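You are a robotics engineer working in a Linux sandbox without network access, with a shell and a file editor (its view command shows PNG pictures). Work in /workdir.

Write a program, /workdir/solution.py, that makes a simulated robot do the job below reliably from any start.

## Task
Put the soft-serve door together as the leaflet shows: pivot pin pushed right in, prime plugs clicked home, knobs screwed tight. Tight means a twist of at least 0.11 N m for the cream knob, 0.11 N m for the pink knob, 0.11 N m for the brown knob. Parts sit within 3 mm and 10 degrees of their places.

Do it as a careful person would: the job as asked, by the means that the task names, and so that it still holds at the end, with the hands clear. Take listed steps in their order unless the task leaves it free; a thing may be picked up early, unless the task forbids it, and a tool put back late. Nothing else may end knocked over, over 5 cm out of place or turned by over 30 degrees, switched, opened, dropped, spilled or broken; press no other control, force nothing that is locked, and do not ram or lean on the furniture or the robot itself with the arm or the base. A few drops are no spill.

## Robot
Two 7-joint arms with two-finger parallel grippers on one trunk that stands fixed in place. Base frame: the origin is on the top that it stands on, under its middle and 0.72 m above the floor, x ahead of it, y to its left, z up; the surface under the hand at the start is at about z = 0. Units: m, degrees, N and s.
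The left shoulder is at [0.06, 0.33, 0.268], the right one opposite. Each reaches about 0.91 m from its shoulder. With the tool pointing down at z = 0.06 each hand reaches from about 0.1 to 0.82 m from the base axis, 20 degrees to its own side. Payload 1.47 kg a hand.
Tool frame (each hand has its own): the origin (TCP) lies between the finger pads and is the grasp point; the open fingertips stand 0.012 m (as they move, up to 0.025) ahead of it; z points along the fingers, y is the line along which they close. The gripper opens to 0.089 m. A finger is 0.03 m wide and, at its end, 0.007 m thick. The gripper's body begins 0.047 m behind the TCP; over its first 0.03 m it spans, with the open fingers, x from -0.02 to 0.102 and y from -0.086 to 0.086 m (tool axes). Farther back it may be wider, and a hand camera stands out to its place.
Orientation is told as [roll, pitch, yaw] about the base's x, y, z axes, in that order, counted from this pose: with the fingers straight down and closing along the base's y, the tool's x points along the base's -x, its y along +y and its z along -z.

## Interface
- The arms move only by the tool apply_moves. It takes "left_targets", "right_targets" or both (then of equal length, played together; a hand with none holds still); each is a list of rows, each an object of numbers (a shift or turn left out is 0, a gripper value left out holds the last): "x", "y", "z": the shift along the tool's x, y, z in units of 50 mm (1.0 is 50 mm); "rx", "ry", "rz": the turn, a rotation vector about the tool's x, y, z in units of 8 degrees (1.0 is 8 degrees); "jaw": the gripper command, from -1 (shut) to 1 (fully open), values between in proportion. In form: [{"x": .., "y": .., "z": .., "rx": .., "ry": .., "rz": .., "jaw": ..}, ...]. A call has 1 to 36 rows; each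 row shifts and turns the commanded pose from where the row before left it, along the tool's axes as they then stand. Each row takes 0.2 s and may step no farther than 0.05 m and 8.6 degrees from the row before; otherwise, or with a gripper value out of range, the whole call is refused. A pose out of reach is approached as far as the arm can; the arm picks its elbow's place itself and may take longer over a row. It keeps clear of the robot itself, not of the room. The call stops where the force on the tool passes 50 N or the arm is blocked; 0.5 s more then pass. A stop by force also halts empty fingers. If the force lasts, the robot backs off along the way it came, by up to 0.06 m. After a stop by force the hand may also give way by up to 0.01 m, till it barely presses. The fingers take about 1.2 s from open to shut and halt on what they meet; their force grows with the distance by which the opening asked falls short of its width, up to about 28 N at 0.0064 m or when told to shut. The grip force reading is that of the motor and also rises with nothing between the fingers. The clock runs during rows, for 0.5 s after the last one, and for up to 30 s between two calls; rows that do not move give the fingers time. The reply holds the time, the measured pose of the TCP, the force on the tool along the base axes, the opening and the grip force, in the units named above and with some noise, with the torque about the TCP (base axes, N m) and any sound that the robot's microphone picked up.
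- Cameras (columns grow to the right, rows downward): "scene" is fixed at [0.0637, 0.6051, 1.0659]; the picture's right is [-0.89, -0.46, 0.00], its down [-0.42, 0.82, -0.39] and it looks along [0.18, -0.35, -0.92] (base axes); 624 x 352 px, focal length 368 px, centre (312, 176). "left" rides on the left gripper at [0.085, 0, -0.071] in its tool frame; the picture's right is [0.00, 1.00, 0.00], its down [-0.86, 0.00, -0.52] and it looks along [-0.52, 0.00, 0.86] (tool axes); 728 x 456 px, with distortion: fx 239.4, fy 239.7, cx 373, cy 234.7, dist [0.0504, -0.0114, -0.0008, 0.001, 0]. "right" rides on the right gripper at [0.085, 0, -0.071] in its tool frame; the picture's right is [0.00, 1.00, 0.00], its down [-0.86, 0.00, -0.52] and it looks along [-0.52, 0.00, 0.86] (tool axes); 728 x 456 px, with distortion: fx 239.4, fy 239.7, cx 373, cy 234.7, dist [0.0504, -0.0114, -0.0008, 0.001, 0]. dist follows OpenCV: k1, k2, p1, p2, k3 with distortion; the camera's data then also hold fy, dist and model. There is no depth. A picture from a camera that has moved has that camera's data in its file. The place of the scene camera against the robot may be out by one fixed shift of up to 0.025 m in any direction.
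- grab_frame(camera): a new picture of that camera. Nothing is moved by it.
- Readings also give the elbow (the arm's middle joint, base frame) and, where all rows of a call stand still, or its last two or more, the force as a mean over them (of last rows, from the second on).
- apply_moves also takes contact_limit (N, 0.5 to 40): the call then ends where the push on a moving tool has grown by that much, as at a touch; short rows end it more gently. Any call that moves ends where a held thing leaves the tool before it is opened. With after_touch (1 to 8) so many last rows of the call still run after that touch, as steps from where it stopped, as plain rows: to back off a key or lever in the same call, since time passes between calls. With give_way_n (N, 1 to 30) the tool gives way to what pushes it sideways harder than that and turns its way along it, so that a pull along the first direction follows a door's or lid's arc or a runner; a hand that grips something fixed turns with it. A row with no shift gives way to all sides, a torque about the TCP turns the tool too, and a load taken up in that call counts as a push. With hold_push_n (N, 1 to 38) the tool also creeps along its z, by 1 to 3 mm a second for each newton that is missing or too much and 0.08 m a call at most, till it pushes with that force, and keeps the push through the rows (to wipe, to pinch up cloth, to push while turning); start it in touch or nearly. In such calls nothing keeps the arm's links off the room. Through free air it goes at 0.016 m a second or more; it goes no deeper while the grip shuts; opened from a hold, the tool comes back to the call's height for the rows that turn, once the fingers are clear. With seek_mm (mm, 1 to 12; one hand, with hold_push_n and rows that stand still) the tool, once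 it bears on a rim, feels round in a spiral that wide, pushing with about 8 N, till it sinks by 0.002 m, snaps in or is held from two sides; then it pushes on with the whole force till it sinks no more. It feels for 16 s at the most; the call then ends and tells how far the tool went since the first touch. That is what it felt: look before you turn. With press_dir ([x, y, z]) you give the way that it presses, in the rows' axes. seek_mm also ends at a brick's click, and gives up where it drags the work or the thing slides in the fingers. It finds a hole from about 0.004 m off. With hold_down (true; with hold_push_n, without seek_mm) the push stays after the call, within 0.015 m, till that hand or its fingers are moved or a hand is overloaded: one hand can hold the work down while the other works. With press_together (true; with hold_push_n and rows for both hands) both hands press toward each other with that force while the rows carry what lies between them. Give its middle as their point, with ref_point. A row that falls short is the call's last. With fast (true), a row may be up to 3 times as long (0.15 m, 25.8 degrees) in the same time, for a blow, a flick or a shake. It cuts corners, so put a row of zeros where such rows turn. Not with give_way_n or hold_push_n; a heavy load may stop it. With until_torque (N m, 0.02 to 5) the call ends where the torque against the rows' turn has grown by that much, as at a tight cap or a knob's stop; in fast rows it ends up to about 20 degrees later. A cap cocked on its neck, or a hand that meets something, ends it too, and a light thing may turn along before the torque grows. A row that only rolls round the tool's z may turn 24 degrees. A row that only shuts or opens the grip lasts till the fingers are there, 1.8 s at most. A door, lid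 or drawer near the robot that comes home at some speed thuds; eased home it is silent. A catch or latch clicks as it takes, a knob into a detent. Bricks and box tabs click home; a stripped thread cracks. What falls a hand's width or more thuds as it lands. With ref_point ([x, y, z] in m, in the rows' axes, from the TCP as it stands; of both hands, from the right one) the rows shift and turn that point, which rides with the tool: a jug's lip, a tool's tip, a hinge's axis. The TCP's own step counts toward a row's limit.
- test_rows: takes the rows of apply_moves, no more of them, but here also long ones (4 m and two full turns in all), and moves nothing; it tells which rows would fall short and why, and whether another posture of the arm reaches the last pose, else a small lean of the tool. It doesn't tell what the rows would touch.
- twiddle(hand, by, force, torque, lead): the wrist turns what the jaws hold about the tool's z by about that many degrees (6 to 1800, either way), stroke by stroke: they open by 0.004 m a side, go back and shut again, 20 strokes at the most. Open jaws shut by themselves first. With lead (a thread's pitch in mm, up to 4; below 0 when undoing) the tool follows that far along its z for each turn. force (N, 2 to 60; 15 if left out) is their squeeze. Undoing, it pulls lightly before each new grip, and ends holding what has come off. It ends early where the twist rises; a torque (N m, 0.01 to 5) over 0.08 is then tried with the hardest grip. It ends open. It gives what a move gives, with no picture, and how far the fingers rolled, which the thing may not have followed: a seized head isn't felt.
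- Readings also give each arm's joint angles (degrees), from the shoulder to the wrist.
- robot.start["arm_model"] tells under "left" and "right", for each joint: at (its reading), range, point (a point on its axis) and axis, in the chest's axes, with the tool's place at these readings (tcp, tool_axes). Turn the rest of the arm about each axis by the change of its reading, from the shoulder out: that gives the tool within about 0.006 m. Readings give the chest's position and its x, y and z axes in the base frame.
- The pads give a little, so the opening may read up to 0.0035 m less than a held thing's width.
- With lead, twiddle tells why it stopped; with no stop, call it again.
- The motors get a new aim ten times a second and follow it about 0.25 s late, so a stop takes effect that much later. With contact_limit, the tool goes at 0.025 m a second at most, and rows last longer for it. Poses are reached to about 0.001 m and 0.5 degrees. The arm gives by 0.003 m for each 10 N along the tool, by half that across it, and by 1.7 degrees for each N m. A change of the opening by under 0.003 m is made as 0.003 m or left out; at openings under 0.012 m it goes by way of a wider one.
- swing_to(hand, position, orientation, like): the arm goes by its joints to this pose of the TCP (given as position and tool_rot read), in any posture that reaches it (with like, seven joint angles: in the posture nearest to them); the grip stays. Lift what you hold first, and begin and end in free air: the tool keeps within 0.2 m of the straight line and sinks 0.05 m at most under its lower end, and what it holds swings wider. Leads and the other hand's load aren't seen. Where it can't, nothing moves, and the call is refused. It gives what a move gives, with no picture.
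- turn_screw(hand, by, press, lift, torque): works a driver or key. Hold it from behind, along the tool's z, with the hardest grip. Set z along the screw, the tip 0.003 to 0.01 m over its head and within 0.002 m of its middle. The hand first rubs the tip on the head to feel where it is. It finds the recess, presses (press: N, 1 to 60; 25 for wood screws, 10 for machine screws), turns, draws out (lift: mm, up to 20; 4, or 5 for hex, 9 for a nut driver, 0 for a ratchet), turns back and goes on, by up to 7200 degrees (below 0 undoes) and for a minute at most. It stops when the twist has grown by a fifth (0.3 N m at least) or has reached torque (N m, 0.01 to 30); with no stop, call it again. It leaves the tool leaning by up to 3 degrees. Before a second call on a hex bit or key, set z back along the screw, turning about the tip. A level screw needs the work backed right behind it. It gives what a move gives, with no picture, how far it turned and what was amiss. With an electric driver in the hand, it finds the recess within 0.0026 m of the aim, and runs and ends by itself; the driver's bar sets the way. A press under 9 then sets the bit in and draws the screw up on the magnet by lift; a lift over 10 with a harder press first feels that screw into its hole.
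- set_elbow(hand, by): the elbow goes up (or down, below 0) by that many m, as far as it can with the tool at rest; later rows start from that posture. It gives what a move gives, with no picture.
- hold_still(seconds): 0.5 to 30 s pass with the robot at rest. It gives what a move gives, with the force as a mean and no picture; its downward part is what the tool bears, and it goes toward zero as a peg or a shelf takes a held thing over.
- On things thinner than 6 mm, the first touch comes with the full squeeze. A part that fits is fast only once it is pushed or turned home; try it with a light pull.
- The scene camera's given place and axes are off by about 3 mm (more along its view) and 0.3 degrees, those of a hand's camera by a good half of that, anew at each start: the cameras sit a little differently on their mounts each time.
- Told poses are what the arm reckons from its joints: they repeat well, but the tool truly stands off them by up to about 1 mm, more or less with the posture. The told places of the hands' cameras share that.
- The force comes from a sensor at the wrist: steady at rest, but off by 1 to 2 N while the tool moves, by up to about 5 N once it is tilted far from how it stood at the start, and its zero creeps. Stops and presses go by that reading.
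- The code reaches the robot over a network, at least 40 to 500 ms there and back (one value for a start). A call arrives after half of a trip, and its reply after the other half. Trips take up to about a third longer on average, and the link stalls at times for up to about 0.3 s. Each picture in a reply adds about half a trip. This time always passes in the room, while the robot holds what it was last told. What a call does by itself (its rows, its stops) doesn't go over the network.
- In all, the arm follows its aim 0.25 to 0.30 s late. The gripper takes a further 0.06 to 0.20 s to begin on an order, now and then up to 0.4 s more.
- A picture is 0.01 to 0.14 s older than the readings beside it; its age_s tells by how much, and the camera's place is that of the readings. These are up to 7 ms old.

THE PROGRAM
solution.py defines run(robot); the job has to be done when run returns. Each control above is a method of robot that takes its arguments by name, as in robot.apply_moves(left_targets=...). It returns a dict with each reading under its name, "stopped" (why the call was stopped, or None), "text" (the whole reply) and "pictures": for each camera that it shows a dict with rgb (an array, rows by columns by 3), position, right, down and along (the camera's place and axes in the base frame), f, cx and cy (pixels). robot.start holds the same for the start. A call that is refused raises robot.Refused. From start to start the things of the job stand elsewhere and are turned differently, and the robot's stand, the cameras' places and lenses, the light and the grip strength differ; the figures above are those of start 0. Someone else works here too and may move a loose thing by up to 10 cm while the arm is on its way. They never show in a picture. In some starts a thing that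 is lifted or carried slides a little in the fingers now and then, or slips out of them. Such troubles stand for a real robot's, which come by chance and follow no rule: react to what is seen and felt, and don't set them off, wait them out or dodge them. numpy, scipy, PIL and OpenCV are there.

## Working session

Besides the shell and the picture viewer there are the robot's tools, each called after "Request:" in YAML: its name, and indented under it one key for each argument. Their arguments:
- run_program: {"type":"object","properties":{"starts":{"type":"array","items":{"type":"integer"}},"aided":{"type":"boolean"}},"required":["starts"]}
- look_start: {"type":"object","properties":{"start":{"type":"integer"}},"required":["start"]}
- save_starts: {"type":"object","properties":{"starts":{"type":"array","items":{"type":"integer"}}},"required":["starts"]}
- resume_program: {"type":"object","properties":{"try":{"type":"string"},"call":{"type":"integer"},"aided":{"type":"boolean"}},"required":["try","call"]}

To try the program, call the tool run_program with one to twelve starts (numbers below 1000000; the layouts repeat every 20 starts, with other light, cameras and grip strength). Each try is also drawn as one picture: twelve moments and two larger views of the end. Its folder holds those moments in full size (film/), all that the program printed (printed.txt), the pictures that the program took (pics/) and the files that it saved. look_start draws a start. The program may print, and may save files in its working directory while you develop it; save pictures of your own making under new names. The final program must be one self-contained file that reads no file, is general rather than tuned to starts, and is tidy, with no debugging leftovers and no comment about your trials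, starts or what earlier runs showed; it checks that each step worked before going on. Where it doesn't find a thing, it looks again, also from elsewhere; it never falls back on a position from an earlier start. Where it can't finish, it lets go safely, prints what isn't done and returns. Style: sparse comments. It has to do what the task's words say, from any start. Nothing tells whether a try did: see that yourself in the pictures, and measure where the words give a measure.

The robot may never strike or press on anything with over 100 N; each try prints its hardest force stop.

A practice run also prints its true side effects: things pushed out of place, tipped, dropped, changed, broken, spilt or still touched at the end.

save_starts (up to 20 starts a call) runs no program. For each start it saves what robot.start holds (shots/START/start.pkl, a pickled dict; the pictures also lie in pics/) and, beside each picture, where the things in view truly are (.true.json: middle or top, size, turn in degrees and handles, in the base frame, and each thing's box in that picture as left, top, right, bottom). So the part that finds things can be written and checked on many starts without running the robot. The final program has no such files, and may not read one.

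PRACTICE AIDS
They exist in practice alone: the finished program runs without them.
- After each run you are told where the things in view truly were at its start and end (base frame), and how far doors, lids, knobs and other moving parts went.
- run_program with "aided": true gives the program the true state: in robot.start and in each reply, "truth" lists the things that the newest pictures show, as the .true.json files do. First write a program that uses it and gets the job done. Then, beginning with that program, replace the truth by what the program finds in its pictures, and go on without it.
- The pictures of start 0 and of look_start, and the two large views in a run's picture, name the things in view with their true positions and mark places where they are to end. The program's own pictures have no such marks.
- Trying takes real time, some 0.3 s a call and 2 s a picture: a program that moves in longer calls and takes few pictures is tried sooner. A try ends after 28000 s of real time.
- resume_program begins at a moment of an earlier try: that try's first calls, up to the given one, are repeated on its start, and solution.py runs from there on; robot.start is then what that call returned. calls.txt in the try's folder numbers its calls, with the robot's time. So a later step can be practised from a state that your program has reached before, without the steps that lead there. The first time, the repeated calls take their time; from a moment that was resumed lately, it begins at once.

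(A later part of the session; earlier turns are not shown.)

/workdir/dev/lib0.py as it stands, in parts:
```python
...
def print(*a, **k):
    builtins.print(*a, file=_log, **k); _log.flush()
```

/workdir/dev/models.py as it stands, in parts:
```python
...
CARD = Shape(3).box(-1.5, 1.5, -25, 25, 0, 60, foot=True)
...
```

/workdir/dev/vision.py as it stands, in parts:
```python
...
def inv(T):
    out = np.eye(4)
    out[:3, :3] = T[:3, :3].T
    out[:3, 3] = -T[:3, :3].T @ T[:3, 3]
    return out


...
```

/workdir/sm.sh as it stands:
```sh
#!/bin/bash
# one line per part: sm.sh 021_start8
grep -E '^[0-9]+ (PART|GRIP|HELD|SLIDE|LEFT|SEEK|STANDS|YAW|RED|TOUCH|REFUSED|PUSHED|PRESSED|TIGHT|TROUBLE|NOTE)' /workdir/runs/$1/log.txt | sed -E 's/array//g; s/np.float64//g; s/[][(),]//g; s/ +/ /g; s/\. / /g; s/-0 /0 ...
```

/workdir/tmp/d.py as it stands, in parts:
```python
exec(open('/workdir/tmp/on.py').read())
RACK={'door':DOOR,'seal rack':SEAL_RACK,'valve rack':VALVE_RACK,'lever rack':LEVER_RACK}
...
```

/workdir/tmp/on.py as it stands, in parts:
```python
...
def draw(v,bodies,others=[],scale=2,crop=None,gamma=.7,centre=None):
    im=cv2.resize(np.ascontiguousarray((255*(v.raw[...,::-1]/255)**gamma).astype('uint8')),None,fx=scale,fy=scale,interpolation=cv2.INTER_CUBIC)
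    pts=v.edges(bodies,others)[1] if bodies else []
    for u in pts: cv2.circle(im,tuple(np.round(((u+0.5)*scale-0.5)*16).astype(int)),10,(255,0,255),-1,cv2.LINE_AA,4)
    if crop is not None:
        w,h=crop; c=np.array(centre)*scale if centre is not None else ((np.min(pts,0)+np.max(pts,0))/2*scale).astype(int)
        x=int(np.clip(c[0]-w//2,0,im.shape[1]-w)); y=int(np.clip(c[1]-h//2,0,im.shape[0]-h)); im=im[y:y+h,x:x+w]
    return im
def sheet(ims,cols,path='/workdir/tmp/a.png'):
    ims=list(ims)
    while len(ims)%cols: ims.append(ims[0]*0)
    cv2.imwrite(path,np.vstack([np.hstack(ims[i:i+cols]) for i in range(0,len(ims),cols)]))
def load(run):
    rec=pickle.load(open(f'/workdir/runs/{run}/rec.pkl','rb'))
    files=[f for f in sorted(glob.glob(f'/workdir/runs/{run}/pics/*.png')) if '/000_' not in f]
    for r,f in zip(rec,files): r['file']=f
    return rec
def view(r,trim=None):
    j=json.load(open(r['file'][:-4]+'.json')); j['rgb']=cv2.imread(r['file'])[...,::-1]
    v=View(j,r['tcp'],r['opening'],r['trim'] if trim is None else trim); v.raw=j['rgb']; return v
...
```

Request:
run_program:
  starts: [100,101,102,103,104,105,106,107,108,109,110,111]

```text
start 100: the program ran to its end; ended at 1510 s after 725 calls; force stops 0; side effects: none; picture: runs/040_start100/film.png
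truly, at the start (base frame, m): spout seal middle [0.327, 0.568, 0.021], turned -91.0 degrees; spout liner middle [0.169, 0.601, 0.052], turned -69.0 degrees; draw valve middle [0.117, 0.581, 0.048], turned -69.0 degrees; draw lever middle [0.22, 0.016, 0.042], turned -111.0 degrees; spout seal middle [0.326, 0.513, 0.021], turned -91.0 degrees; spout liner middle [0.189, 0.55, 0.052], turned -69.0 degrees; draw valve middle [0.137, 0.53, 0.048], turned -69.0 degrees; draw lever middle [0.2, -0.035, 0.042], turned -111.0 degrees; spout seal middle [0.325, 0.458, 0.021], turned -91.0 degrees; spout liner middle [0.208, 0.499, 0.052], turned -69.0 degrees; draw valve middle [0.157, 0.479, 0.048], turned -69.0 degrees; draw lever middle [0.181, -0.087, 0.042], turned -111.0 degrees; pivot pin middle [0.302, -0.077, 0.032], turned -7.0 degrees; cream knob middle [0.251, -0.055, 0.039], turned -111.0 degrees; pink knob middle [0.232, -0.106, 0.039], turned -111.0 degrees; brown knob middle [0.271, -0.003, 0.039], turned -111.0 degrees
truly, at the end (base frame, m): spout seal middle [0.235, 0.305, 0.124], turned -91.0 degrees; spout liner middle [0.236, 0.305, 0.091], turned -93.0 degrees; draw valve middle [0.236, 0.304, 0.122], turned -94.0 degrees; draw lever middle [0.219, 0.305, 0.173], turned -90.0 degrees; spout seal middle [0.236, 0.25, 0.124], turned -88.0 degrees; spout liner middle [0.236, 0.25, 0.091], turned -93.0 degrees; draw valve middle [0.236, 0.249, 0.122], turned -93.0 degrees; draw lever middle [0.218, 0.249, 0.173], turned -92.0 degrees; spout seal middle [0.236, 0.195, 0.124], turned -91.0 degrees; spout liner middle [0.236, 0.195, 0.091], turned -94.0 degrees; draw valve middle [0.236, 0.194, 0.122], turned -94.0 degrees; draw lever middle [0.219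, 0.195, 0.173], turned -91.0 degrees; pivot pin middle [0.203, 0.237, 0.147], turned 179.0 degrees; vanilla card middle [0.278, 0.305, 0.152], turned -90.0 degrees; chocolate card middle [0.278, 0.194, 0.152], turned -90.0 degrees; cream knob middle [0.203, 0.305, 0.221], turned -91.0 degrees

start 101: the program ran to its end; ended at 1503 s after 731 calls; force stops 0; side effects: none; picture: runs/040_start101/film.png
truly, at the start (base frame, m): spout seal middle [0.327, 0.556, 0.021], turned -109.0 degrees; spout liner middle [0.108, 0.602, 0.052], turned -76.0 degrees; draw valve middle [0.055, 0.589, 0.048], turned -76.0 degrees; draw lever middle [0.201, 0.009, 0.042], turned -77.0 degrees; spout seal middle [0.309, 0.504, 0.021], turned -109.0 degrees; spout liner middle [0.121, 0.549, 0.052], turned -76.0 degrees; draw valve middle [0.067, 0.536, 0.048], turned -76.0 degrees; draw lever middle [0.213, -0.044, 0.042], turned -77.0 degrees; spout seal middle [0.291, 0.452, 0.021], turned -109.0 degrees; spout liner middle [0.134, 0.495, 0.052], turned -76.0 degrees; draw valve middle [0.08, 0.482, 0.048], turned -76.0 degrees; draw lever middle [0.225, -0.098, 0.042], turned -77.0 degrees; pivot pin middle [0.321, -0.023, 0.032], turned 26.0 degrees; chocolate card middle [0.136, -0.021, 0.045], turned -77.0 degrees; cream knob middle [0.266, -0.032, 0.039], turned -77.0 degrees; pink knob middle [0.278, -0.086, 0.039], turned -77.0 degrees
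truly, at the end (base frame, m): spout seal middle [0.235, 0.305, 0.124], turned -91.0 degrees; spout liner middle [0.236, 0.305, 0.091], turned -85.0 degrees; draw valve middle [0.236, 0.304, 0.122], turned -94.0 degrees; draw lever middle [0.219, 0.305, 0.173], turned -91.0 degrees; spout seal middle [0.236, 0.25, 0.124], turned -93.0 degrees; spout liner middle [0.236, 0.249, 0.091], turned -91.0 degrees; draw valve middle [0.235, 0.249, 0.122], turned -94.0 degrees; draw lever middle [0.218, 0.249, 0.173], turned -92.0 degrees; spout seal middle [0.236, 0.195, 0.124], turned -103.0 degrees; spout liner middle [0.236, 0.195, 0.091], turned -92.0 degrees; draw valve middle [0.236, 0.194, 0.122], turned -93.0 degrees; draw lever middle [0.219, 0.195, 0.173], turned -92.0 degrees; pivot pin middle [0.203, 0.236, 0.147], turned 4.0 degrees; vanilla card middle [0.278, 0.305, 0.152], turned -90.0 degrees; chocolate card middle [0.279, 0.195, 0.152], turned -90.0 degrees; cream knob middle [0.203, 0.305, 0.221], turned -91.0 degrees

start 102: the program ran to its end; ended at 446 s after 350 calls; force stops 0; side effects: none; picture: runs/040_start102/film.png
truly, at the start (base frame, m): spout seal middle [0.232, 0.609, 0.021], turned -89.0 degrees; spout liner middle [0.119, 0.591, 0.052], turned -83.0 degrees; draw valve middle [0.064, 0.584, 0.048], turned -83.0 degrees; draw lever middle [0.213, -0.021, 0.042], turned -115.0 degrees; spout seal middle [0.232, 0.554, 0.021], turned -89.0 degrees; spout liner middle [0.126, 0.536, 0.052], turned -83.0 degrees; draw valve middle [0.071, 0.529, 0.048], turned -83.0 degrees; draw lever middle [0.19, -0.071, 0.042], turned -115.0 degrees; spout seal middle [0.233, 0.499, 0.021], turned -89.0 degrees; spout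 liner middle [0.132, 0.481, 0.052], turned -83.0 degrees; draw valve middle [0.078, 0.475, 0.048], turned -83.0 degrees; draw lever middle [0.166, -0.121, 0.042], turned -115.0 degrees; pivot pin middle [0.287, -0.121, 0.032], turned -12.0 degrees; vanilla card middle [0.109, -0.077, 0.045], turned -115.0 degrees; chocolate card middle [0.143, -0.005, 0.045], turned -115.0 degrees; cream knob middle [0.239, -0.094, 0.039], turned -115.0 degrees
truly, at the end (base frame, m): spout seal middle [0.235, 0.306, 0.124], turned -90.0 degrees; spout liner middle [0.235, 0.305, 0.091], turned -90.0 degrees; draw valve middle [0.236, 0.305, 0.122], turned -90.0 degrees; draw lever middle [0.218, 0.304, 0.173], turned -90.0 degrees; spout seal middle [0.236, 0.25, 0.124], turned -104.0 degrees; spout liner middle [0.236, 0.25, 0.091], turned -90.0 degrees; draw valve middle [0.236, 0.251, 0.122], turned -90.0 degrees; draw lever middle [0.159, -0.096, 0.022], turned 41.0 degrees; spout seal middle [0.236, 0.196, 0.124], turned -90.0 degrees; spout liner middle [0.236, 0.195, 0.091], turned -120.0 degrees; draw valve middle [0.236, 0.195, 0.122], turned -90.0 degrees; draw lever middle [0.166, -0.121, 0.042], turned -115.0 degrees; pivot pin middle [0.287, -0.121, 0.032], turned -11.0 degrees; vanilla card middle [0.109, -0.077, 0.045], turned -115.0 degrees; chocolate card middle [0.143, -0.005, 0.045], turned -115.0 degrees; cream knob middle [0.239, -0.094, 0.039], turned -115.0 degrees
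Stopped before the middle lever was fitted: it is not to be seen.
Not done: middle lever, right lever, pivot pin, vanilla card, chocolate card, left plug, right plug, cream knob, pink knob, brown knob

start 103: the program ran to its end; ended at 1547 s after 748 calls; force stops 0; side effects: none; picture: runs/040_start103/film.png
truly, at the start (base frame, m): spout seal middle [0.344, 0.632, 0.021], turned -114.0 degrees; spout liner middle [0.194, 0.575, 0.052], turned -108.0 degrees; draw valve middle [0.142, 0.592, 0.048], turned -108.0 degrees; draw lever middle [0.167, -0.015, 0.042], turned -75.0 degrees; spout seal middle [0.321, 0.582, 0.021], turned -114.0 degrees; spout liner middle [0.177, 0.523, 0.052], turned -108.0 degrees; draw valve middle [0.125, 0.54, 0.048], turned -108.0 degrees; draw lever middle [0.181, -0.068, 0.042], turned -75.0 degrees; spout seal middle [0.298, 0.532, 0.021], turned -114.0 degrees; spout liner middle [0.16, 0.471, 0.052], turned -108.0 degrees; draw valve middle [0.108, 0.488, 0.048], turned -108.0 degrees; draw lever middle [0.196, -0.121, 0.042], turned -75.0 degrees; pivot pin middle [0.288, -0.042, 0.032], turned 29.0 degrees; vanilla card middle [0.124, -0.126, 0.045], turned -75.0 degrees; cream knob middle [0.234, -0.054, 0.039], turned -75.0 degrees; pink knob middle [0.249, -0.107, 0.039], turned -75.0 degrees
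truly, at the end (base frame, m): spout seal middle [0.235, 0.306, 0.124], turned -91.0 degrees; spout liner middle [0.236, 0.305, 0.091], turned -91.0 degrees; draw valve middle [0.236, 0.304, 0.122], turned -91.0 degrees; draw lever middle [0.219, 0.305, 0.173], turned -90.0 degrees; spout seal middle [0.236, 0.25, 0.124], turned -90.0 degrees; spout liner middle [0.236, 0.249, 0.091], turned -91.0 degrees; draw valve middle [0.236, 0.249, 0.122], turned -94.0 degrees; draw lever middle [0.218, 0.249, 0.173], turned -92.0 degrees; spout seal middle [0.235, 0.195, 0.124], turned -81.0 degrees; spout liner middle [0.236, 0.195, 0.091], turned -121.0 degrees; draw valve middle [0.236, 0.194, 0.122], turned -92.0 degrees; draw lever middle [0.219, 0.194, 0.173], turned -92.0 degrees; pivot pin middle [0.203, 0.236, 0.147], turned 180.0 degrees; vanilla card middle [0.278, 0.305, 0.152], turned -90.0 degrees; chocolate card middle [0.278, 0.195, 0.152], turned -90.0 degrees; cream knob middle [0.203, 0.305, 0.221], turned -82.0 degrees

start 104: the program ran to its end; ended at 1543 s after 734 calls; force stops 0; side effects: none; picture: runs/040_start104/film.png
truly, at the start (base frame, m): spout seal middle [0.328, 0.641, 0.021], turned -89.0 degrees; spout liner middle [0.184, 0.578, 0.052], turned -112.0 degrees; draw valve middle [0.133, 0.599, 0.048], turned -112.0 degrees; draw lever middle [0.17, 0.026, 0.042], turned -80.0 degrees; spout seal middle [0.329, 0.586, 0.021], turned -89.0 degrees; spout liner middle [0.164, 0.527, 0.052], turned -112.0 degrees; draw valve middle [0.113, 0.548, 0.048], turned -112.0 degrees; draw lever middle [0.179, -0.028, 0.042], turned -80.0 degrees; spout seal middle [0.33, 0.531, 0.021], turned -89.0 degrees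; spout liner middle [0.143, 0.476, 0.052], turned -112.0 degrees; draw valve middle [0.092, 0.497, 0.048], turned -112.0 degrees; draw lever middle [0.188, -0.083, 0.042], turned -80.0 degrees; pivot pin middle [0.287, -0.013, 0.032], turned 23.0 degrees; cream knob middle [0.232, -0.019, 0.039], turned -80.0 degrees; pink knob middle [0.242, -0.074, 0.039], turned -80.0 degrees; brown knob middle [0.223, 0.035, 0.039], turned -80.0 degrees
truly, at the end (base frame, m): spout seal middle [0.236, 0.305, 0.124], turned -91.0 degrees; spout liner middle [0.236, 0.305, 0.091], turned -90.0 degrees; draw valve middle [0.236, 0.304, 0.122], turned -92.0 degrees; draw lever middle [0.219, 0.305, 0.173], turned -91.0 degrees; spout seal middle [0.236, 0.25, 0.124], turned -89.0 degrees; spout liner middle [0.236, 0.249, 0.091], turned -90.0 degrees; draw valve middle [0.236, 0.249, 0.122], turned -92.0 degrees; draw lever middle [0.219, 0.249, 0.173], turned -93.0 degrees; spout seal middle [0.236, 0.195, 0.124], turned -93.0 degrees; spout liner middle [0.236, 0.195, 0.091], turned -152.0 degrees; draw valve middle [0.236, 0.194, 0.122], turned -92.0 degrees; draw lever middle [0.218, 0.195, 0.173], turned -90.0 degrees; pivot pin middle [0.203, 0.236, 0.147], turned 179.0 degrees; vanilla card middle [0.279, 0.305, 0.152], turned -90.0 degrees; chocolate card middle [0.278, 0.194, 0.152], turned -90.0 degrees; cream knob middle [0.203, 0.305, 0.221], turned -91.0 degrees

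start 105: the program ran to its end; ended at 1473 s after 734 calls; force stops 0; side effects: none; picture: runs/040_start105/film.png
truly, at the start (base frame, m): spout seal middle [0.384, 0.039, 0.021], turned -109.0 degrees; spout liner middle [0.215, 0.117, 0.052], turned -88.0 degrees; draw valve middle [0.16, 0.115, 0.048], turned -88.0 degrees; draw lever middle [0.192, -0.467, 0.042], turned -98.0 degrees; spout seal middle [0.366, -0.013, 0.021], turned -109.0 degrees; spout liner middle [0.217, 0.062, 0.052], turned -88.0 degrees; draw valve middle [0.162, 0.06, 0.048], turned -88.0 degrees; draw lever middle [0.184, -0.522, 0.042], turned -98.0 degrees; spout seal middle [0.348, -0.064, 0.021], turned -109.0 degrees; spout liner middle [0.219, 0.007, 0.052], turned -88.0 degrees; draw valve middle [0.164, 0.005, 0.048], turned -88.0 degrees; draw lever middle [0.176, -0.576, 0.042], turned -98.0 degrees; pivot pin middle [0.292, -0.541, 0.032], turned 5.0 degrees; vanilla card middle [0.108, -0.551, 0.045], turned -98.0 degrees; chocolate card middle [0.12, -0.472, 0.045], turned -98.0 degrees; cream knob middle [0.238, -0.53, 0.039], turned -98.0 degrees
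truly, at the end (base frame, m): spout seal middle [0.236, -0.195, 0.124], turned -92.0 degrees; spout liner middle [0.235, -0.195, 0.091], turned -94.0 degrees; draw valve middle [0.236, -0.196, 0.122], turned -94.0 degrees; draw lever middle [0.218, -0.195, 0.173], turned -90.0 degrees; spout seal middle [0.236, -0.25, 0.124], turned -85.0 degrees; spout liner middle [0.235, -0.251, 0.091], turned -88.0 degrees; draw valve middle [0.236, -0.251, 0.122], turned -92.0 degrees; draw lever middle [0.218, -0.25, 0.173], turned -91.0 degrees; spout seal middle [0.236, -0.305, 0.124], turned -91.0 degrees; spout liner middle [0.235, -0.305, 0.091], turned -92.0 degrees; draw valve middle [0.236, -0.306, 0.122], turned -92.0 degrees; draw lever middle [0.218, -0.305, 0.173], turned -91.0 degrees; pivot pin middle [0.203, -0.264, 0.147], turned 168.0 degrees; vanilla card middle [0.278, -0.195, 0.152], turned -90.0 degrees; chocolate card middle [0.278, -0.305, 0.152], turned -90.0 degrees; cream knob middle [0.203, -0.195, 0.221], turned -91.0 degrees

start 106: the program ran to its end; ended at 911 s after 541 calls; force stops 0; side effects: none; picture: runs/040_start106/film.png
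truly, at the start (base frame, m): spout seal middle [0.275, 0.547, 0.021], turned -67.0 degrees; spout liner middle [0.164, 0.634, 0.052], turned -80.0 degrees; draw valve middle [0.11, 0.624, 0.048], turned -80.0 degrees; draw lever middle [0.165, 0.061, 0.042], turned -98.0 degrees; spout seal middle [0.296, 0.496, 0.021], turned -67.0 degrees; spout liner middle [0.174, 0.58, 0.052], turned -80.0 degrees; draw valve middle [0.119, 0.57, 0.048], turned -80.0 degrees; spout seal middle [0.318, 0.446, 0.021], turned -67.0 degrees; spout liner middle [0.183, 0.526, 0.052], turned -80.0 degrees; draw valve middle [0.129, 0.516, 0.048], turned -80.0 degrees; chocolate card middle [0.093, 0.056, 0.045], turned -98.0 degrees; cream knob middle [0.211, -0.001, 0.039], turned -98.0 degrees; brown knob middle [0.219, 0.053, 0.039], turned -98.0 degrees; prime plug middle [0.065, 0.589, 0.039], turned -80.0 degrees; prime plug middle [0.075, 0.534, 0.039], turned -80.0 degrees; door leaflet middle [0.487, 0.227, 0.133], turned -92.0 degrees
truly, at the end (base frame, m): spout seal middle [0.236, 0.304, 0.124], turned -90.0 degrees; spout liner middle [0.236, 0.305, 0.091], turned -90.0 degrees; draw valve middle [0.236, 0.304, 0.122], turned -90.0 degrees; draw lever middle [0.219, 0.304, 0.173], turned -90.0 degrees; spout seal middle [0.235, 0.25, 0.124], turned -92.0 degrees; spout liner middle [0.236, 0.25, 0.091], turned -90.0 degrees; draw valve middle [0.236, 0.25, 0.122], turned -90.0 degrees; draw lever middle [0.218, 0.251, 0.173], turned -90.0 degrees; spout seal middle [0.236, 0.194, 0.124], turned -91.0 degrees; spout liner middle [0.236, 0.194, 0.091], turned -90.0 degrees; draw valve middle [0.236, 0.194, 0.122], turned -90.0 degrees; draw lever middle [0.218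, 0.195, 0.173], turned -90.0 degrees; pivot pin middle [0.203, 0.237, 0.147], turned 0.0 degrees; vanilla card middle [0.325, -0.061, 0.03], turned -90.0 degrees; chocolate card middle [0.094, 0.056, 0.045], turned -99.0 degrees; cream knob middle [0.212, -0.001, 0.039], turned -98.0 degrees
Stopped before the vanilla card was fitted: it does not go in.
Not done: vanilla card, chocolate card, left plug, right plug, cream knob, pink knob, brown knob

start 107: the program ran to its end; ended at 1811 s after 756 calls; force stops 0; side effects: none; picture: runs/040_start107/film.png
truly, at the start (base frame, m): spout seal middle [0.377, 0.511, 0.021], turned -106.0 degrees; spout liner middle [0.223, 0.557, 0.052], turned -127.0 degrees; draw valve middle [0.18, 0.59, 0.048], turned -127.0 degrees; draw lever middle [0.194, -0.051, 0.042], turned -59.0 degrees; spout seal middle [0.362, 0.459, 0.021], turned -106.0 degrees; spout liner middle [0.19, 0.513, 0.052], turned -127.0 degrees; draw valve middle [0.146, 0.546, 0.048], turned -127.0 degrees; draw lever middle [0.222, -0.098, 0.042], turned -59.0 degrees; spout seal middle [0.347, 0.406, 0.021], turned -106.0 degrees; spout liner middle [0.157, 0.469, 0.052], turned -127.0 degrees; draw valve middle [0.113, 0.502, 0.048], turned -127.0 degrees; draw lever middle [0.251, -0.145, 0.042], turned -59.0 degrees; pivot pin middle [0.318, -0.043, 0.032], turned 45.0 degrees; vanilla card middle [0.183, -0.168, 0.045], turned -59.0 degrees; chocolate card middle [0.141, -0.1, 0.045], turned -59.0 degrees; cream knob middle [0.269, -0.069, 0.039], turned -59.0 degrees
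truly, at the end (base frame, m): spout seal middle [0.236, 0.305, 0.124], turned -91.0 degrees; spout liner middle [0.236, 0.304, 0.091], turned -91.0 degrees; draw valve middle [0.236, 0.304, 0.122], turned -92.0 degrees; draw lever middle [0.219, 0.305, 0.173], turned -91.0 degrees; spout seal middle [0.236, 0.249, 0.124], turned -84.0 degrees; spout liner middle [0.235, 0.25, 0.091], turned -83.0 degrees; draw valve middle [0.236, 0.249, 0.122], turned -94.0 degrees; draw lever middle [0.219, 0.249, 0.173], turned -92.0 degrees; spout seal middle [0.236, 0.195, 0.124], turned -89.0 degrees; spout liner middle [0.236, 0.195, 0.091], turned -153.0 degrees; draw valve middle [0.236, 0.194, 0.122], turned -93.0 degrees; draw lever middle [0.219, 0.195, 0.173], turned -91.0 degrees; pivot pin middle [0.203, 0.236, 0.147], turned 8.0 degrees; vanilla card middle [0.279, 0.305, 0.152], turned -90.0 degrees; chocolate card middle [0.279, 0.195, 0.152], turned -90.0 degrees; cream knob middle [0.203, 0.305, 0.221], turned -91.0 degrees

start 108: the program ran to its end; ended at 1747 s after 758 calls; force stops 0; side effects: none; picture: runs/040_start108/film.png
truly, at the start (base frame, m): spout seal middle [0.384, 0.522, 0.021], turned -95.0 degrees; spout liner middle [0.125, 0.579, 0.052], turned -89.0 degrees; draw valve middle [0.07, 0.578, 0.048], turned -89.0 degrees; draw lever middle [0.23, -0.028, 0.042], turned -88.0 degrees; spout seal middle [0.379, 0.467, 0.021], turned -95.0 degrees; spout liner middle [0.126, 0.524, 0.052], turned -89.0 degrees; draw valve middle [0.071, 0.523, 0.048], turned -89.0 degrees; draw lever middle [0.233, -0.083, 0.042], turned -88.0 degrees; spout seal middle [0.375, 0.412, 0.021], turned -95.0 degrees; spout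 liner middle [0.127, 0.469, 0.052], turned -89.0 degrees; draw valve middle [0.072, 0.468, 0.048], turned -89.0 degrees; draw lever middle [0.235, -0.138, 0.042], turned -88.0 degrees; pivot pin middle [0.342, -0.082, 0.032], turned 16.0 degrees; vanilla card middle [0.164, -0.126, 0.045], turned -88.0 degrees; chocolate card middle [0.161, -0.046, 0.045], turned -88.0 degrees; cream knob middle [0.287, -0.081, 0.039], turned -88.0 degrees
truly, at the end (base frame, m): spout seal middle [0.236, 0.304, 0.124], turned -92.0 degrees; spout liner middle [0.236, 0.305, 0.091], turned -94.0 degrees; draw valve middle [0.236, 0.304, 0.122], turned -94.0 degrees; draw lever middle [0.218, 0.305, 0.173], turned -91.0 degrees; spout seal middle [0.235, 0.25, 0.124], turned -91.0 degrees; spout liner middle [0.235, 0.25, 0.091], turned -90.0 degrees; draw valve middle [0.236, 0.249, 0.122], turned -91.0 degrees; draw lever middle [0.219, 0.25, 0.173], turned -92.0 degrees; spout seal middle [0.236, 0.195, 0.124], turned -92.0 degrees; spout liner middle [0.236, 0.195, 0.091], turned -122.0 degrees; draw valve middle [0.236, 0.194, 0.122], turned -93.0 degrees; draw lever middle [0.219, 0.195, 0.173], turned -91.0 degrees; pivot pin middle [0.203, 0.236, 0.147], turned 1.0 degrees; vanilla card middle [0.278, 0.305, 0.152], turned -90.0 degrees; chocolate card middle [0.278, 0.196, 0.152], turned -90.0 degrees; cream knob middle [0.203, 0.305, 0.221], turned -91.0 degrees

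start 109: the program ran to its end; ended at 1754 s after 740 calls; force stops 0; side effects: none; picture: runs/040_start109/film.png
truly, at the start (base frame, m): spout seal middle [0.369, 0.078, 0.021], turned -85.0 degrees; spout liner middle [0.224, 0.051, 0.052], turned -104.0 degrees; draw valve middle [0.17, 0.064, 0.048], turned -104.0 degrees; draw lever middle [0.181, -0.512, 0.042], turned -88.0 degrees; spout seal middle [0.373, 0.024, 0.021], turned -85.0 degrees; spout liner middle [0.21, -0.002, 0.052], turned -104.0 degrees; draw valve middle [0.157, 0.011, 0.048], turned -104.0 degrees; draw lever middle [0.183, -0.567, 0.042], turned -88.0 degrees; spout seal middle [0.378, -0.031, 0.021], turned -85.0 degrees; spout liner middle [0.197, -0.056, 0.052], turned -104.0 degrees; draw valve middle [0.143, -0.042, 0.048], turned -104.0 degrees; draw lever middle [0.185, -0.622, 0.042], turned -88.0 degrees; pivot pin middle [0.293, -0.566, 0.032], turned 16.0 degrees; vanilla card middle [0.114, -0.61, 0.045], turned -88.0 degrees; chocolate card middle [0.111, -0.53, 0.045], turned -88.0 degrees; cream knob middle [0.238, -0.565, 0.039], turned -88.0 degrees
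truly, at the end (base frame, m): spout seal middle [0.235, -0.195, 0.124], turned -85.0 degrees; spout liner middle [0.235, -0.195, 0.091], turned -83.0 degrees; draw valve middle [0.235, -0.196, 0.122], turned -94.0 degrees; draw lever middle [0.219, -0.195, 0.173], turned -91.0 degrees; spout seal middle [0.236, -0.251, 0.124], turned -92.0 degrees; spout liner middle [0.235, -0.25, 0.091], turned -94.0 degrees; draw valve middle [0.236, -0.251, 0.122], turned -93.0 degrees; draw lever middle [0.218, -0.25, 0.173], turned -90.0 degrees; spout seal middle [0.236, -0.305, 0.124], turned -89.0 degrees; spout liner middle [0.235, -0.305, 0.091], turned -93.0 degrees; draw valve middle [0.236, -0.306, 0.122], turned -93.0 degrees; draw lever middle [0.218, -0.305, 0.173], turned -90.0 degrees; pivot pin middle [0.203, -0.264, 0.147], turned 179.0 degrees; vanilla card middle [0.278, -0.195, 0.152], turned -90.0 degrees; chocolate card middle [0.278, -0.306, 0.152], turned -90.0 degrees; cream knob middle [0.203, -0.195, 0.221], turned -92.0 degrees

start 110: the program ran to its end; ended at 1533 s after 740 calls; force stops 0; side effects: none; picture: runs/040_start110/film.png
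truly, at the start (base frame, m): spout seal middle [0.338, 0.565, 0.021], turned -104.0 degrees; spout liner middle [0.214, 0.56, 0.052], turned -109.0 degrees; draw valve middle [0.162, 0.578, 0.048], turned -109.0 degrees; draw lever middle [0.291, -0.029, 0.042], turned -116.0 degrees; spout seal middle [0.324, 0.512, 0.021], turned -104.0 degrees; spout liner middle [0.196, 0.508, 0.052], turned -109.0 degrees; draw valve middle [0.144, 0.526, 0.048], turned -109.0 degrees; draw lever middle [0.268, -0.079, 0.042], turned -116.0 degrees; spout seal middle [0.311, 0.458, 0.021], turned -104.0 degrees; spout liner middle [0.178, 0.456, 0.052], turned -109.0 degrees; draw valve middle [0.126, 0.474, 0.048], turned -109.0 degrees; draw lever middle [0.244, -0.128, 0.042], turned -116.0 degrees; pivot pin middle [0.365, -0.129, 0.032], turned -12.0 degrees; vanilla card middle [0.187, -0.084, 0.045], turned -116.0 degrees; chocolate card middle [0.221, -0.012, 0.045], turned -116.0 degrees; cream knob middle [0.317, -0.102, 0.039], turned -116.0 degrees
truly, at the end (base frame, m): spout seal middle [0.236, 0.305, 0.124], turned -90.0 degrees; spout liner middle [0.236, 0.305, 0.091], turned -89.0 degrees; draw valve middle [0.236, 0.304, 0.122], turned -91.0 degrees; draw lever middle [0.219, 0.305, 0.173], turned -92.0 degrees; spout seal middle [0.236, 0.25, 0.124], turned -94.0 degrees; spout liner middle [0.236, 0.249, 0.091], turned -91.0 degrees; draw valve middle [0.236, 0.249, 0.122], turned -91.0 degrees; draw lever middle [0.219, 0.249, 0.173], turned -92.0 degrees; spout liner middle [0.235, 0.194, 0.091], turned -120.0 degrees; draw valve middle [0.236, 0.194, 0.122], turned -92.0 degrees; draw lever middle [0.219, 0.195, 0.173], turned -93.0 degrees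; pivot pin middle [0.203, 0.236, 0.147], turned 5.0 degrees; vanilla card middle [0.278, 0.304, 0.152], turned -90.0 degrees; chocolate card middle [0.278, 0.194, 0.152], turned -90.0 degrees; cream knob middle [0.203, 0.305, 0.221], turned -90.0 degrees; pink knob middle [0.203, 0.25, 0.221], turned -92.0 degrees

start 111: the program ran to its end; ended at 1592 s after 753 calls; force stops 0; side effects: none; picture: runs/040_start111/film.png
truly, at the start (base frame, m): spout seal middle [0.334, 0.102, 0.021], turned -94.0 degrees; spout liner middle [0.239, 0.134, 0.052], turned -93.0 degrees; draw lever middle [0.154, -0.511, 0.042], turned -90.0 degrees; spout seal middle [0.33, 0.047, 0.021], turned -94.0 degrees; spout liner middle [0.237, 0.079, 0.052], turned -93.0 degrees; draw lever middle [0.154, -0.566, 0.042], turned -90.0 degrees; spout seal middle [0.327, -0.008, 0.021], turned -94.0 degrees; spout liner middle [0.234, 0.024, 0.052], turned -93.0 degrees; draw lever middle [0.155, -0.621, 0.042], turned -90.0 degrees; pivot pin middle [0.264, -0.569, 0.032], turned 14.0 degrees; vanilla card middle [0.084, -0.606, 0.045], turned -90.0 degrees; chocolate card middle [0.084, -0.526, 0.045], turned -90.0 degrees; cream knob middle [0.209, -0.566, 0.039], turned -90.0 degrees; pink knob middle [0.209, -0.621, 0.039], turned -90.0 degrees; brown knob middle [0.209, -0.511, 0.039], turned -90.0 degrees; seal rest middle [0.33, 0.047, 0.01], turned -94.0 degrees
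truly, at the end (base frame, m): spout seal middle [0.236, -0.195, 0.124], turned -86.0 degrees; spout liner middle [0.236, -0.195, 0.091], turned -95.0 degrees; draw valve middle [0.236, -0.196, 0.122], turned -92.0 degrees; draw lever middle [0.218, -0.195, 0.173], turned -90.0 degrees; spout seal middle [0.236, -0.251, 0.124], turned -82.0 degrees; spout liner middle [0.235, -0.25, 0.091], turned -80.0 degrees; draw valve middle [0.236, -0.251, 0.122], turned -94.0 degrees; draw lever middle [0.218, -0.25, 0.173], turned -91.0 degrees; spout seal middle [0.235, -0.306, 0.124], turned -90.0 degrees; spout liner middle [0.235, -0.305, 0.091], turned -91.0 degrees; draw valve middle [0.236, -0.306, 0.122], turned -91.0 degrees; draw lever middle [0.218, -0.305, 0.173], turned -90.0 degrees; pivot pin middle [0.203, -0.264, 0.147], turned 179.0 degrees; vanilla card middle [0.278, -0.195, 0.152], turned -90.0 degrees; chocolate card middle [0.278, -0.305, 0.152], turned -90.0 degrees; cream knob middle [0.203, -0.195, 0.221], turned -90.0 degrees
```

```bash
cd /workdir; cp solution.py tmp/solution_040.py; for s in 100 101 102 103 104 105 106 107 108 109 110 111; do echo "== $s $(grep -h COLOURS runs/040_start$s/log.txt | cut -d' ' -f3-)"; ./sm.sh 040_start$s | grep -E 'SLIDE|NOTE|TROUBLE|SEEK|TOUCH|plug|REFUSED' | cut -c1-260; done
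```

```text
== 100 [(0.93, 0.18, -40), (0.51, 0.28, 40), (2.01, 0.17, 0), (1.64, 0.52, -55), (0.81, 0.38, 55)]
l liner:|L 58.7|SEEK -0.9|S 1 0.74 0.74|
l plug:GRIP 0 6 0 6.5 0 12 |L 2.2|PRESSED 10 0.5 -0.3 -8 False|PRESSED 13 0.5 -0.3 -6.7 False|PRESSED 16 0.5 -0.5 -5.9 False|PRESSED 19 -0.9 -0.3 -0.4 True|S 1 0.79 0.79|
r plug:GRIP 30 11 0 3.9 -30 12 |SLIDE -1.8 -1.1 0.2 -1.8 3 0 0.43 0.49|L 8.8|SEEK -5.5|PRESSED 10 1.1 1.1 -7 False|PRESSED 13 1.1 1 -6.5 False|PRESSED 16 0.1 0 -2.9 False|PRESSED 19 0.2 0.1 -0.2 True|S 1 0.79 0.79|
== 101 [(0.88, 0.02, -40), (0.5, -0.02, 40), (1.99, 0.05, 0), (1.61, 0.48, -55), (0.71, 0.27, 55)]
l liner:|L 61.0|SEEK 56.2|SEEK 34.8|S 1 0.73 0.73|
r liner:GRIP 0 6 0 66.1 0 0 |L 63.0|SEEK -0.5|S 0.5 0.92 0.92|
m lever:|SLIDE 0 0 0 0 0 5 0.39 0.52|L 0.6|S -0.5 0.73 0.73|
l plug:|L 1.4|PRESSED 10 1 0.1 -7.4 False|PRESSED 13 1.3 -0.4 -6.6 False|PRESSED 16 0.8 -0.1 -5.6 False|PRESSED 19 0.2 0 -0.2 True|S 1 0.79 0.79|
r plug:GRIP 60 11 0 3.9 -60 12 |L 2.0|PRESSED 10 1 0.9 -8.5 False|PRESSED 13 1.3 0.4 -6.7 False|PRESSED 16 1.2 -0.1 -5.7 False|PRESSED 19 0.8 -0.6 -0.2 True|S 1.5 0.77 0.77|
== 102 [(1.18, 0.07, -40), (0.62, 0.11, 40), (2.23, 0.04, 0), (1.83, 0.41, -55), (0.93, 0.28, 55)]
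l lever:|L 19.8|SEEK 3.0|SEEK -1.0|S 0 0.76 0.76|
m lever:|NOTE it slipped out of the fingers||S -3 0.31 0.31|TROUBLE it is not to be seen|
== 103 [(0.79, -0.01, -40), (0.43, -0.02, 40), (1.73, 0.03, 0), (1.43, 0.45, -55), (0.68, 0.24, 55)]
r lever:|L 3.6|SEEK -0.6|S 0.5 0.61 0.61|
l plug:|L 1.7|PRESSED 10 0.9 -0.3 -7.8 False|PRESSED 13 1.1 -0.2 -6.6 False|PRESSED 16 0.9 -0.1 -5.8 False|PRESSED 19 -0.3 -0.4 -0.2 True|S 0.5 0.83 0.83|
r plug:GRIP 60 6 0 6.5 -60 12 |L 1.9|PRESSED 10 0.7 1 -7.9 False|PRESSED 13 0.5 0.9 -6.6 False|PRESSED 16 0.5 1 -5.7 False|PRESSED 19 0.1 0 -0.4 True|S 0.5 0.82 0.82|
== 104 [(0.9, -0.03, -40), (0.52, -0.05, 40), (1.96, -0.01, 0), (1.56, 0.42, -55), (0.79, 0.21, 55)]
r liner:GRIP 60 6 0 50.9 -60 0 |L 61.4|SEEK -1.2|S 0 0.94 0.94|
r valve:GRIP 50 11 0 68.4 0 8 |SLIDE 0 0 0 0 0 4 0.39 0.4|L 1.0|S 0.5 0.63 0.63|YAW -2.8|S 0.5 0.67 0.67|YAW -0.6|
l lever:|SLIDE 0 0 0 0 0 -3 0.32 0.42|L 3.5|SEEK 0.0|S 0.5 0.71 0.71|
l plug:|L 8.1|SEEK -6.6|PRESSED 10 1.8 -0.1 -5.8 False|PRESSED 13 2 -0.3 -5.8 False|PRESSED 16 0.9 0 0.1 True|S 1 0.82 0.82|
r plug:GRIP 30 6 0 6.5 -30 12 |L 1.6|PRESSED 10 1.1 0.8 -7.5 False|PRESSED 13 0.7 0.6 -6.3 False|PRESSED 16 -0.3 0 -0.9 True|S 1.5 0.73 0.73|
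== 105 [(0.96, 0.04, -40), (0.47, 0.09, 40), (1.85, 0.06, 0), (1.6, 0.47, -55), (0.63, 0.26, 55)]
l lever:GRIP 0 11 0 14.5 0 0 |L 3.3|SEEK 3.1|L -0.8|S -2.5 0.59 0.59|
r lever:|L 20.5|SEEK -0.1|S 0.5 0.76 0.76|
l plug:|L 1.9|PRESSED 10 1.1 -1.2 -6.7 False|PRESSED 13 0.7 -1 -5.5 False|PRESSED 16 0 -0.8 0.1 True|S 1 0.94 0.94|
r plug:|L 8.4|SEEK -6.7|PRESSED 10 1.1 0 -6.1 False|PRESSED 13 1.7 0.3 -5.9 False|PRESSED 16 0.6 -0.1 0.2 True|S 2 0.76 0.76|
== 106 [(0.78, 0.06, -40), (0.36, 0.07, 40), (1.8, 0.06, 0), (1.41, 0.49, -55), (0.67, 0.28, 55)]
m liner:|L 60.6|SEEK -2.0|S 0.5 0.81 0.81|
v card:GRIP -90 0 0 59.9 0 0 |L 27.4|SEEK 16.3|SEEK 15.6|L 26.3|SEEK 15.7|SEEK 15.2|L 15.4|SEEK 14.8|L 14.9|SEEK 14.2|NOTE stuck|L 13.6|SEEK 12.6|L 12.7|SEEK 11.8|L 12.2|SEEK 11.4|L 11.3|SEEK 10.4|TROUBLE it does not go in|
== 107 [(0.95, 0.05, -40), (0.54, 0.01, 40), (2.0, 0.08, 0), (1.62, 0.5, -55), (0.71, 0.3, 55)]
m seal:|NOTE it slipped out of the fingers||RED 489 0.7 -2.2||RED 319 0.7 -0.9|L -0.2|RED 613 -1.6 -5.3|
m liner:|L 61.5|SEEK 56.4|SEEK 50.0|SEEK -1.9|S 1 0.83 0.83|
l lever:|L 3.1|SEEK -0.9|S 0.5 0.67 0.67|
m lever:|L 3.3|SEEK -0.2|S 0 0.83 0.83|
v card:GRIP -90 -8 0 53 0 0.|L 11.0|SEEK -0.2|S 0.5 0.85 0.85|
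l plug:|L 2.1|PRESSED 10 0.9 -0.1 -7.8 False|PRESSED 13 1 0.2 -7.3 False|PRESSED 16 -0.7 0.6 -0.3 True|S 2.5 0.74 0.74|
r plug:|SLIDE -1.7 0 0.1 0 3 0 0.43 0.5|L 8.5|SEEK -6.5|PRESSED 10 0.7 0.9 -5.6 False|PRESSED 13 0.9 1.4 -5.3 False|PRESSED 16 1 0.6 -4.7 False|PRESSED 19 0.8 0.4 0.5 True|S 2 0.77 0.77|
b knob:|SLIDE -1.7 0 0 0 3 0 0.66 0.75|L 0.4|TIGHT 2080|S 0.5 0.83 0.83|
== 108 [(1.03, 0.07, -40), (0.56, 0.06, 40), (2.2, 0.07, 0), (1.79, 0.47, -55), (0.85, 0.3, 55)]
r lever:|L 21.2|SEEK 4.0|SEEK 3.9|L 21.1|SEEK 0.1|S -0.5 0.69 0.69|
c card:GRIP -90 0 0 70 0 0.|L 10.4|SEEK -0.2|S 0 0.63 0.63|
l plug:|L 2.5|PRESSED 10 0.8 -0.1 -6.8 False|PRESSED 13 1.4 0 -6.2 False|PRESSED 16 0.3 -0.4 -1.1 False|S 2.5 0.86 0.86|
r plug:GRIP 60 11 0 3.9 -60 12 |L 2.2|PRESSED 10 1 0.5 -6.7 False|PRESSED 13 0.9 1.5 -6.1 False|PRESSED 16 0.2 0.5 -1 True|S 3.5 0.75 0.68|PRESSED 10 0 -0.6 0 False|S 1.5 0.81 0.81|
== 109 [(0.92, 0.04, -40), (0.49, 0.09, 40), (1.92, 0.08, 0), (1.63, 0.46, -55), (0.66, 0.29, 55)]
l liner:|L 60.6|SEEK 54.9|SEEK -1.5|S 0.5 0.88 0.88|
l lever:GRIP 0 6 0 13.7 0 0 |L 3.4|SEEK -0.4|S -1 0.61 0.61|
c card:GRIP -90 6 0 69.8 0 0 |L 11.8|SEEK 0.2|S 1 0.77 0.77|
l plug:|L 8.1|SEEK -6.9|PRESSED 10 0.8 -1.6 -6 False|PRESSED 13 0.7 -1.6 -5.5 False|PRESSED 16 0.7 -0.8 -0.1 True|S 1.5 0.91 0.91|
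r plug:|L 1.7|PRESSED 10 1.8 0.5 -7.7 False|PRESSED 13 2 0.6 -7.6 False|PRESSED 16 -0.2 0.4 -1.9 False|PRESSED 19 0 0.7 -0.1 True|S 0.5 0.78 0.78|
== 110 [(1.02, 0.07, -40), (0.55, 0.15, 40), (2.13, 0.06, 0), (1.7, 0.47, -55), (0.79, 0.29, 55)]
l liner:|L 60.3|SEEK -2.1|S 0 0.76 0.76|
r liner:GRIP 30 6 0 37.2 -30 0 |L 60.7|SEEK -0.8|S 0.5 0.9 0.9|
l lever:|L 14.7|SEEK 3.2|SEEK 2.9|SLIDE 2.1 0 0.1 0 -3.5 0 0.34 0.38|L 3.4|SEEK -0.4|S -0.5 0.71 0.71|
m lever:|SLIDE 0 0 0 0 0 5.5 0.38 0.5|L 0.1|S 0.5 0.77 0.77|
l plug:|L 9.1|SEEK -5.6|PRESSED 10 1 -0.4 -6.8 False|PRESSED 13 1.3 -0.5 -6.3 False|PRESSED 16 0.2 -0.5 -0.6 True|S 1.5 0.81 0.81|
r plug:GRIP 90 6 0 6.5 -90 12 |SLIDE 0 -2.1 0.1 -3.5 0 0 0.51 0.52|L 9.1|SEEK -5.7|PRESSED 10 1.1 1.4 -6.2 False|PRESSED 13 1 1.6 -5.7 False|PRESSED 16 1.2 1.7 -5.5 False|PRESSED 19 0.7 0.9 -0.1 True|S 1.5 0.77 0.77|
== 111 [(1.12, 0.07, -40), (0.61, 0.09, 40), (2.2, 0.06, 0), (1.83, 0.44, -55), (0.83, 0.26, 55)]
l liner:|L 60.7|SEEK -1.1|S 0.5 0.77 0.77|
m liner:|L 60.8|SEEK 52.2|SEEK 26.2|S 1.5 0.82 0.82|
l lever:GRIP -30 6 0 15.8 0 0 |L 20.1|SEEK 3.2|SEEK -0.7|S -2 0.61 0.61|
m lever:|L 20.4|SEEK 3.1|SEEK -0.5|S 0.5 0.6 0.6|
r lever:|L 20.5|SEEK 3.6|SEEK -0.1|S 1 0.74 0.74|
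c card:GRIP -90 6 0 69.8 0 0 |L 11.3|SEEK -0.3|S 0.5 0.69 0.69|
l plug:|SLIDE -2.6 0 0.1 0 4.5 0 0.36 0.45|L 7.8|SEEK -6.0|PRESSED 10 1.6 -1.4 -6.4 False|PRESSED 13 2 -1.5 -5.9 False|PRESSED 16 1.7 -0.7 -0.2 True|S 1.5 0.91 0.91|
r plug:|L 2.1|PRESSED 10 0.9 0.1 -8.1 False|PRESSED 13 0.6 0.7 -6.6 False|PRESSED 16 0.2 0.6 -5.8 False|PRESSED 19 -0.5 0.6 -0.1 True|S 2 0.75 0.75|
```

```bash
cd /workdir; for s in 100 101 103 104 105 107 108 109 110 111; do echo -n "$s:$(grep -c snap runs/040_start$s/log.txt) "; done; echo; awk '/PART left plug/,/PART right plug/' runs/040_start108/log.txt | grep -A8 'PRESSED 10' | cut -c1-230; echo; awk '/PART vanilla/,/NOTE stuck/' runs/040_start106/log.txt | cut -c1-200 | head -40
```

```text
100:2 101:2 103:2 104:2 105:2 107:2 108:2 109:2 110:2 111:2 
866 PRESSED 10 [ 0.8 -0.1 -6.8] False
869     lean_on<press [238.6 351.8 173.4  -0.2   0.2 179.9] w 0.0 21.1 F [-2.1, -0.4, 12.8] q [ -6 -66   0 171   0  75  -7] 
869 PRESSED 13 [ 1.4  0.  -6.2] False
871     lean_on<press [237.5 352.2 168.3  -0.2   0.2 179.9] w 0.0 20.7 F [-0.7, -0.3, 7.8] q [ -7 -67   0 172   0  74  -7] 
871 PRESSED 16 [ 0.3 -0.4 -1.1] False
872     move<press [236.1 351.9 189.4  -0.1  -0.2 179.9] w 0.0 21.7 F [0.3, -0.5, -0.2] q [ -6 -67   0 169   0  78  -7] heard: snap
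873     move<settle [236.8 352.1 214.   -0.1  -0.2 179.9] w 0.0 21.9 F [0.4, -0.6, -0.3] q [ -6 -66   0 165   0  82  -7] 
874     move<settle [236.9 352.3 213.9   0.3  -0.5 179.9] w 0.0 21.7 F [0.3, -0.9, -0.5] q [ -7 -66  -1 164   0  82  -7] 
874     picture 112

604 PART vanilla card
604 GRIP [-90.    0.    0.   59.9   0.    0. ]
606     move<rise [203.2 150.3 329.8   0.2   0.  180. ] w 0.0 21.8 F [0.4, 0.7, 0.6] q [ 32 -51  11 139   9  91  40] 
608     swing<travel<approach [ 81.1 -24.  330.1   0.1  -0.2  82. ] w 0.0 23.3 F [0.4, 0.3, 0.2] q [ 84 -24   2 124   1  81 -12] 
610     move<travel [ 80.9 -24.  145.6   0.1  -0.3  82.1] w 0.0 23.2 F [0.6, 0.4, 0.9] q [ 82 -15   5 147   2  48 -13] 
612     jaws<approach [ 81.7 -24.  144.5   0.   -0.   82.1] w 20.0 0.0 F [0.5, 0.2, 0.4] q [ 82 -15   5 148   2  48 -13] 
612     picture 90
612 REFIT [ 0.   0.4  0.1  0.  -0.  -0. ] [0.88, 643.0] [0.97, 83.0] at [ 81.3 -23.4  15.2  -8. ] None
613     move<approach [ 81.7 -24.  144.5   0.   -0.   82.1] w 20.0 0.0 F [0.3, 0.3, 0.3] q [ 82 -15   5 148   2  48 -13] 
616     move<approach [ 81.1 -24.1 106.7   0.   -0.1  82.1] w 20.0 0.0 F [0.7, -0.1, 0.9] q [ 81 -10   5 150   1  40 -12] 
616     picture 91
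616 REFIT [ 0.1 -0.1  0.4  0.  -0.   0. ] [0.85, 567.0] [0.94, 77.0] at [ 81.3 -23.6  15.6  -8. ] None
618     move<approach [ 81.1 -24.  106.6   0.   -0.   82.1] w 20.0 0.1 F [0.3, -0.1, 0.5] q [ 81 -10   5 150   1  40 -12] 
620     move<approach [ 81.7 -24.2  81.6   0.   -0.1  82.2] w 20.0 0.0 F [0.6, 0.2, 0.9] q [ 81  -6   6 152   1  35 -12] 
621     jaws<pick [ 81.6 -24.1  81.5   0.   -0.1  82.1] w 2.9 25.1 F [0.5, -0.1, 0.7] q [ 81  -6   6 152   1  35 -12] 
623     move<pick [ 81.9 -23.9 110.2   0.   -0.   82.2] w 2.9 24.2 F [0.5, 0.4, 0.4] q [ 81 -11   6 150   2  41 -13] 
625     move<rise [ 81.  -23.5 330.    0.   -0.1  82.2] w 2.9 24.8 F [0.4, 0.3, 0.7] q [ 84 -24   2 124   1  81 -12] 
628     swing<travel<insert [307.9 300.9 330.    0.1   0.1  90.2] w 2.9 24.7 F [0.8, 0.3, 0.8] q [  7 -45   0 137   0  88 -83] 
628     picture 92
629     move<insert [278.8 304.1 239.3   0.    0.2  90.1] w 2.9 25.3 F [0.4, 0.3, 0.6] q [  8 -54  -1 156  -1  78 -82] 
629     picture 93
632     move<insert [278.8 304.1 215.    0.   -0.   90.1] w 2.9 24.7 F [1.1, 0.4, 0.6] q [  8 -54  -1 160  -1  74 -82] stopped in row 1 (left hand): CONTACT
632     picture 94
634     move<insert [279.3 304.  215.    0.   -0.   90.1] w 2.9 24.6 F [0.8, 1.5, 2.0] q [  8 -54  -1 160  -1  74 -82] stopped in row 1 (left hand): CONTACT
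635     move<insert [278.8 304.1 215.    0.1   0.1  90.1] w 2.9 25.0 F [0.8, 0.6, 0.9] q [  8 -54  -1 160  -1  74 -82] stopped in row 3 (left hand): CONTACT
635 LEFT 27.4
639     seek<insert [280.1 304.  203.9   0.2  -0.4  90.1] w 2.9 25.2 F [0.3, 0.1, 0.9] q [  8 -53  -1 162  -1  72 -82] the left tool went since the first touch: [0.0008, -0.0001, -0.0109] | stopped in
639 SEEK 16.3
656     seek<insert [280.6 306.  203.2  -0.1   0.6  88.9] w 3.2 24.7 F [-0.2, -4.8, 4.2] q [  9 -54  -3 162  -2  71 -83] the left tool went since the first touch: [0.0001, 0.0019, -0.0006]
656 SEEK 15.6
656     picture 95
658     move<insert [277.3 305.  206.6  -0.   -0.2  91.1] w 2.9 24.8 F [1.1, -2.6, -0.4] q [  8 -54  -1 162  -2  73 -81] 
659     move<insert [277.2 305.4 236.8   0.4  -0.7  91.2] w 2.9 25.4 F [1.0, -0.2, 0.2] q [  9 -54  -1 156  -2  78 -80] 
660     move<insert [307.9 301.  327.8   0.3  -0.7  91.1] w 2.9 25.4 F [0.6, 0.5, 0.5] q [  9 -45  -1 138  -2  88 -80] 
660     picture 96
662     move<insert [277.4 304.9 236.8   0.3  -0.7  91.2] w 2.9 25.2 F [0.5, 0.2, 0.5] q [  9 -54  -1 157  -2  78 -80] 
662     picture 97
665     move<insert [278.4 305.2 214.4   0.3  -0.6  91.1] w 2.9 24.9 F [0.4, -0.5, 0.7] q [  9 -54  -1 160  -2  74 -80] stopped in row 1 (left hand): CONTACT
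665     picture 98
666     move<insert [278.2 305.2 214.3   0.3  -0.7  91.1] w 2.9 25.3 F [0.4, -0.3, 1.2] q [  9 -54  -1 160  -2  74 -80] stopped in row 1 (left hand): CONTACT
```

```bash
cd /workdir; cat > tmp/t17.py <<'EOF'
exec(open('/workdir/tmp/on.py').read())
R=load('040_start106'); ims=[]
for i,r in enumerate(R):
    if r.get('part')=='vanilla card' and r['tag'] in('rack','cruise','high','stuck') and len(ims)<6:
        v=view(r); print(i,r['tag'])
        b=[(CARD,v.tool@inv(r['grip']))] if 'grip' in r else []
        im=draw(v,b,scale=2,crop=(520,460),centre=(373,270)); cv2.putText(im,f"{i} {r['tag']}",(2,14),0,.5,(0,255,255),1); ims.append(im)
sheet(ims,3)
EOF
python3 tmp/t17.py
```

```text
90 rack
91 rack
92 cruise
93 high
95 stuck
96 cruise
```

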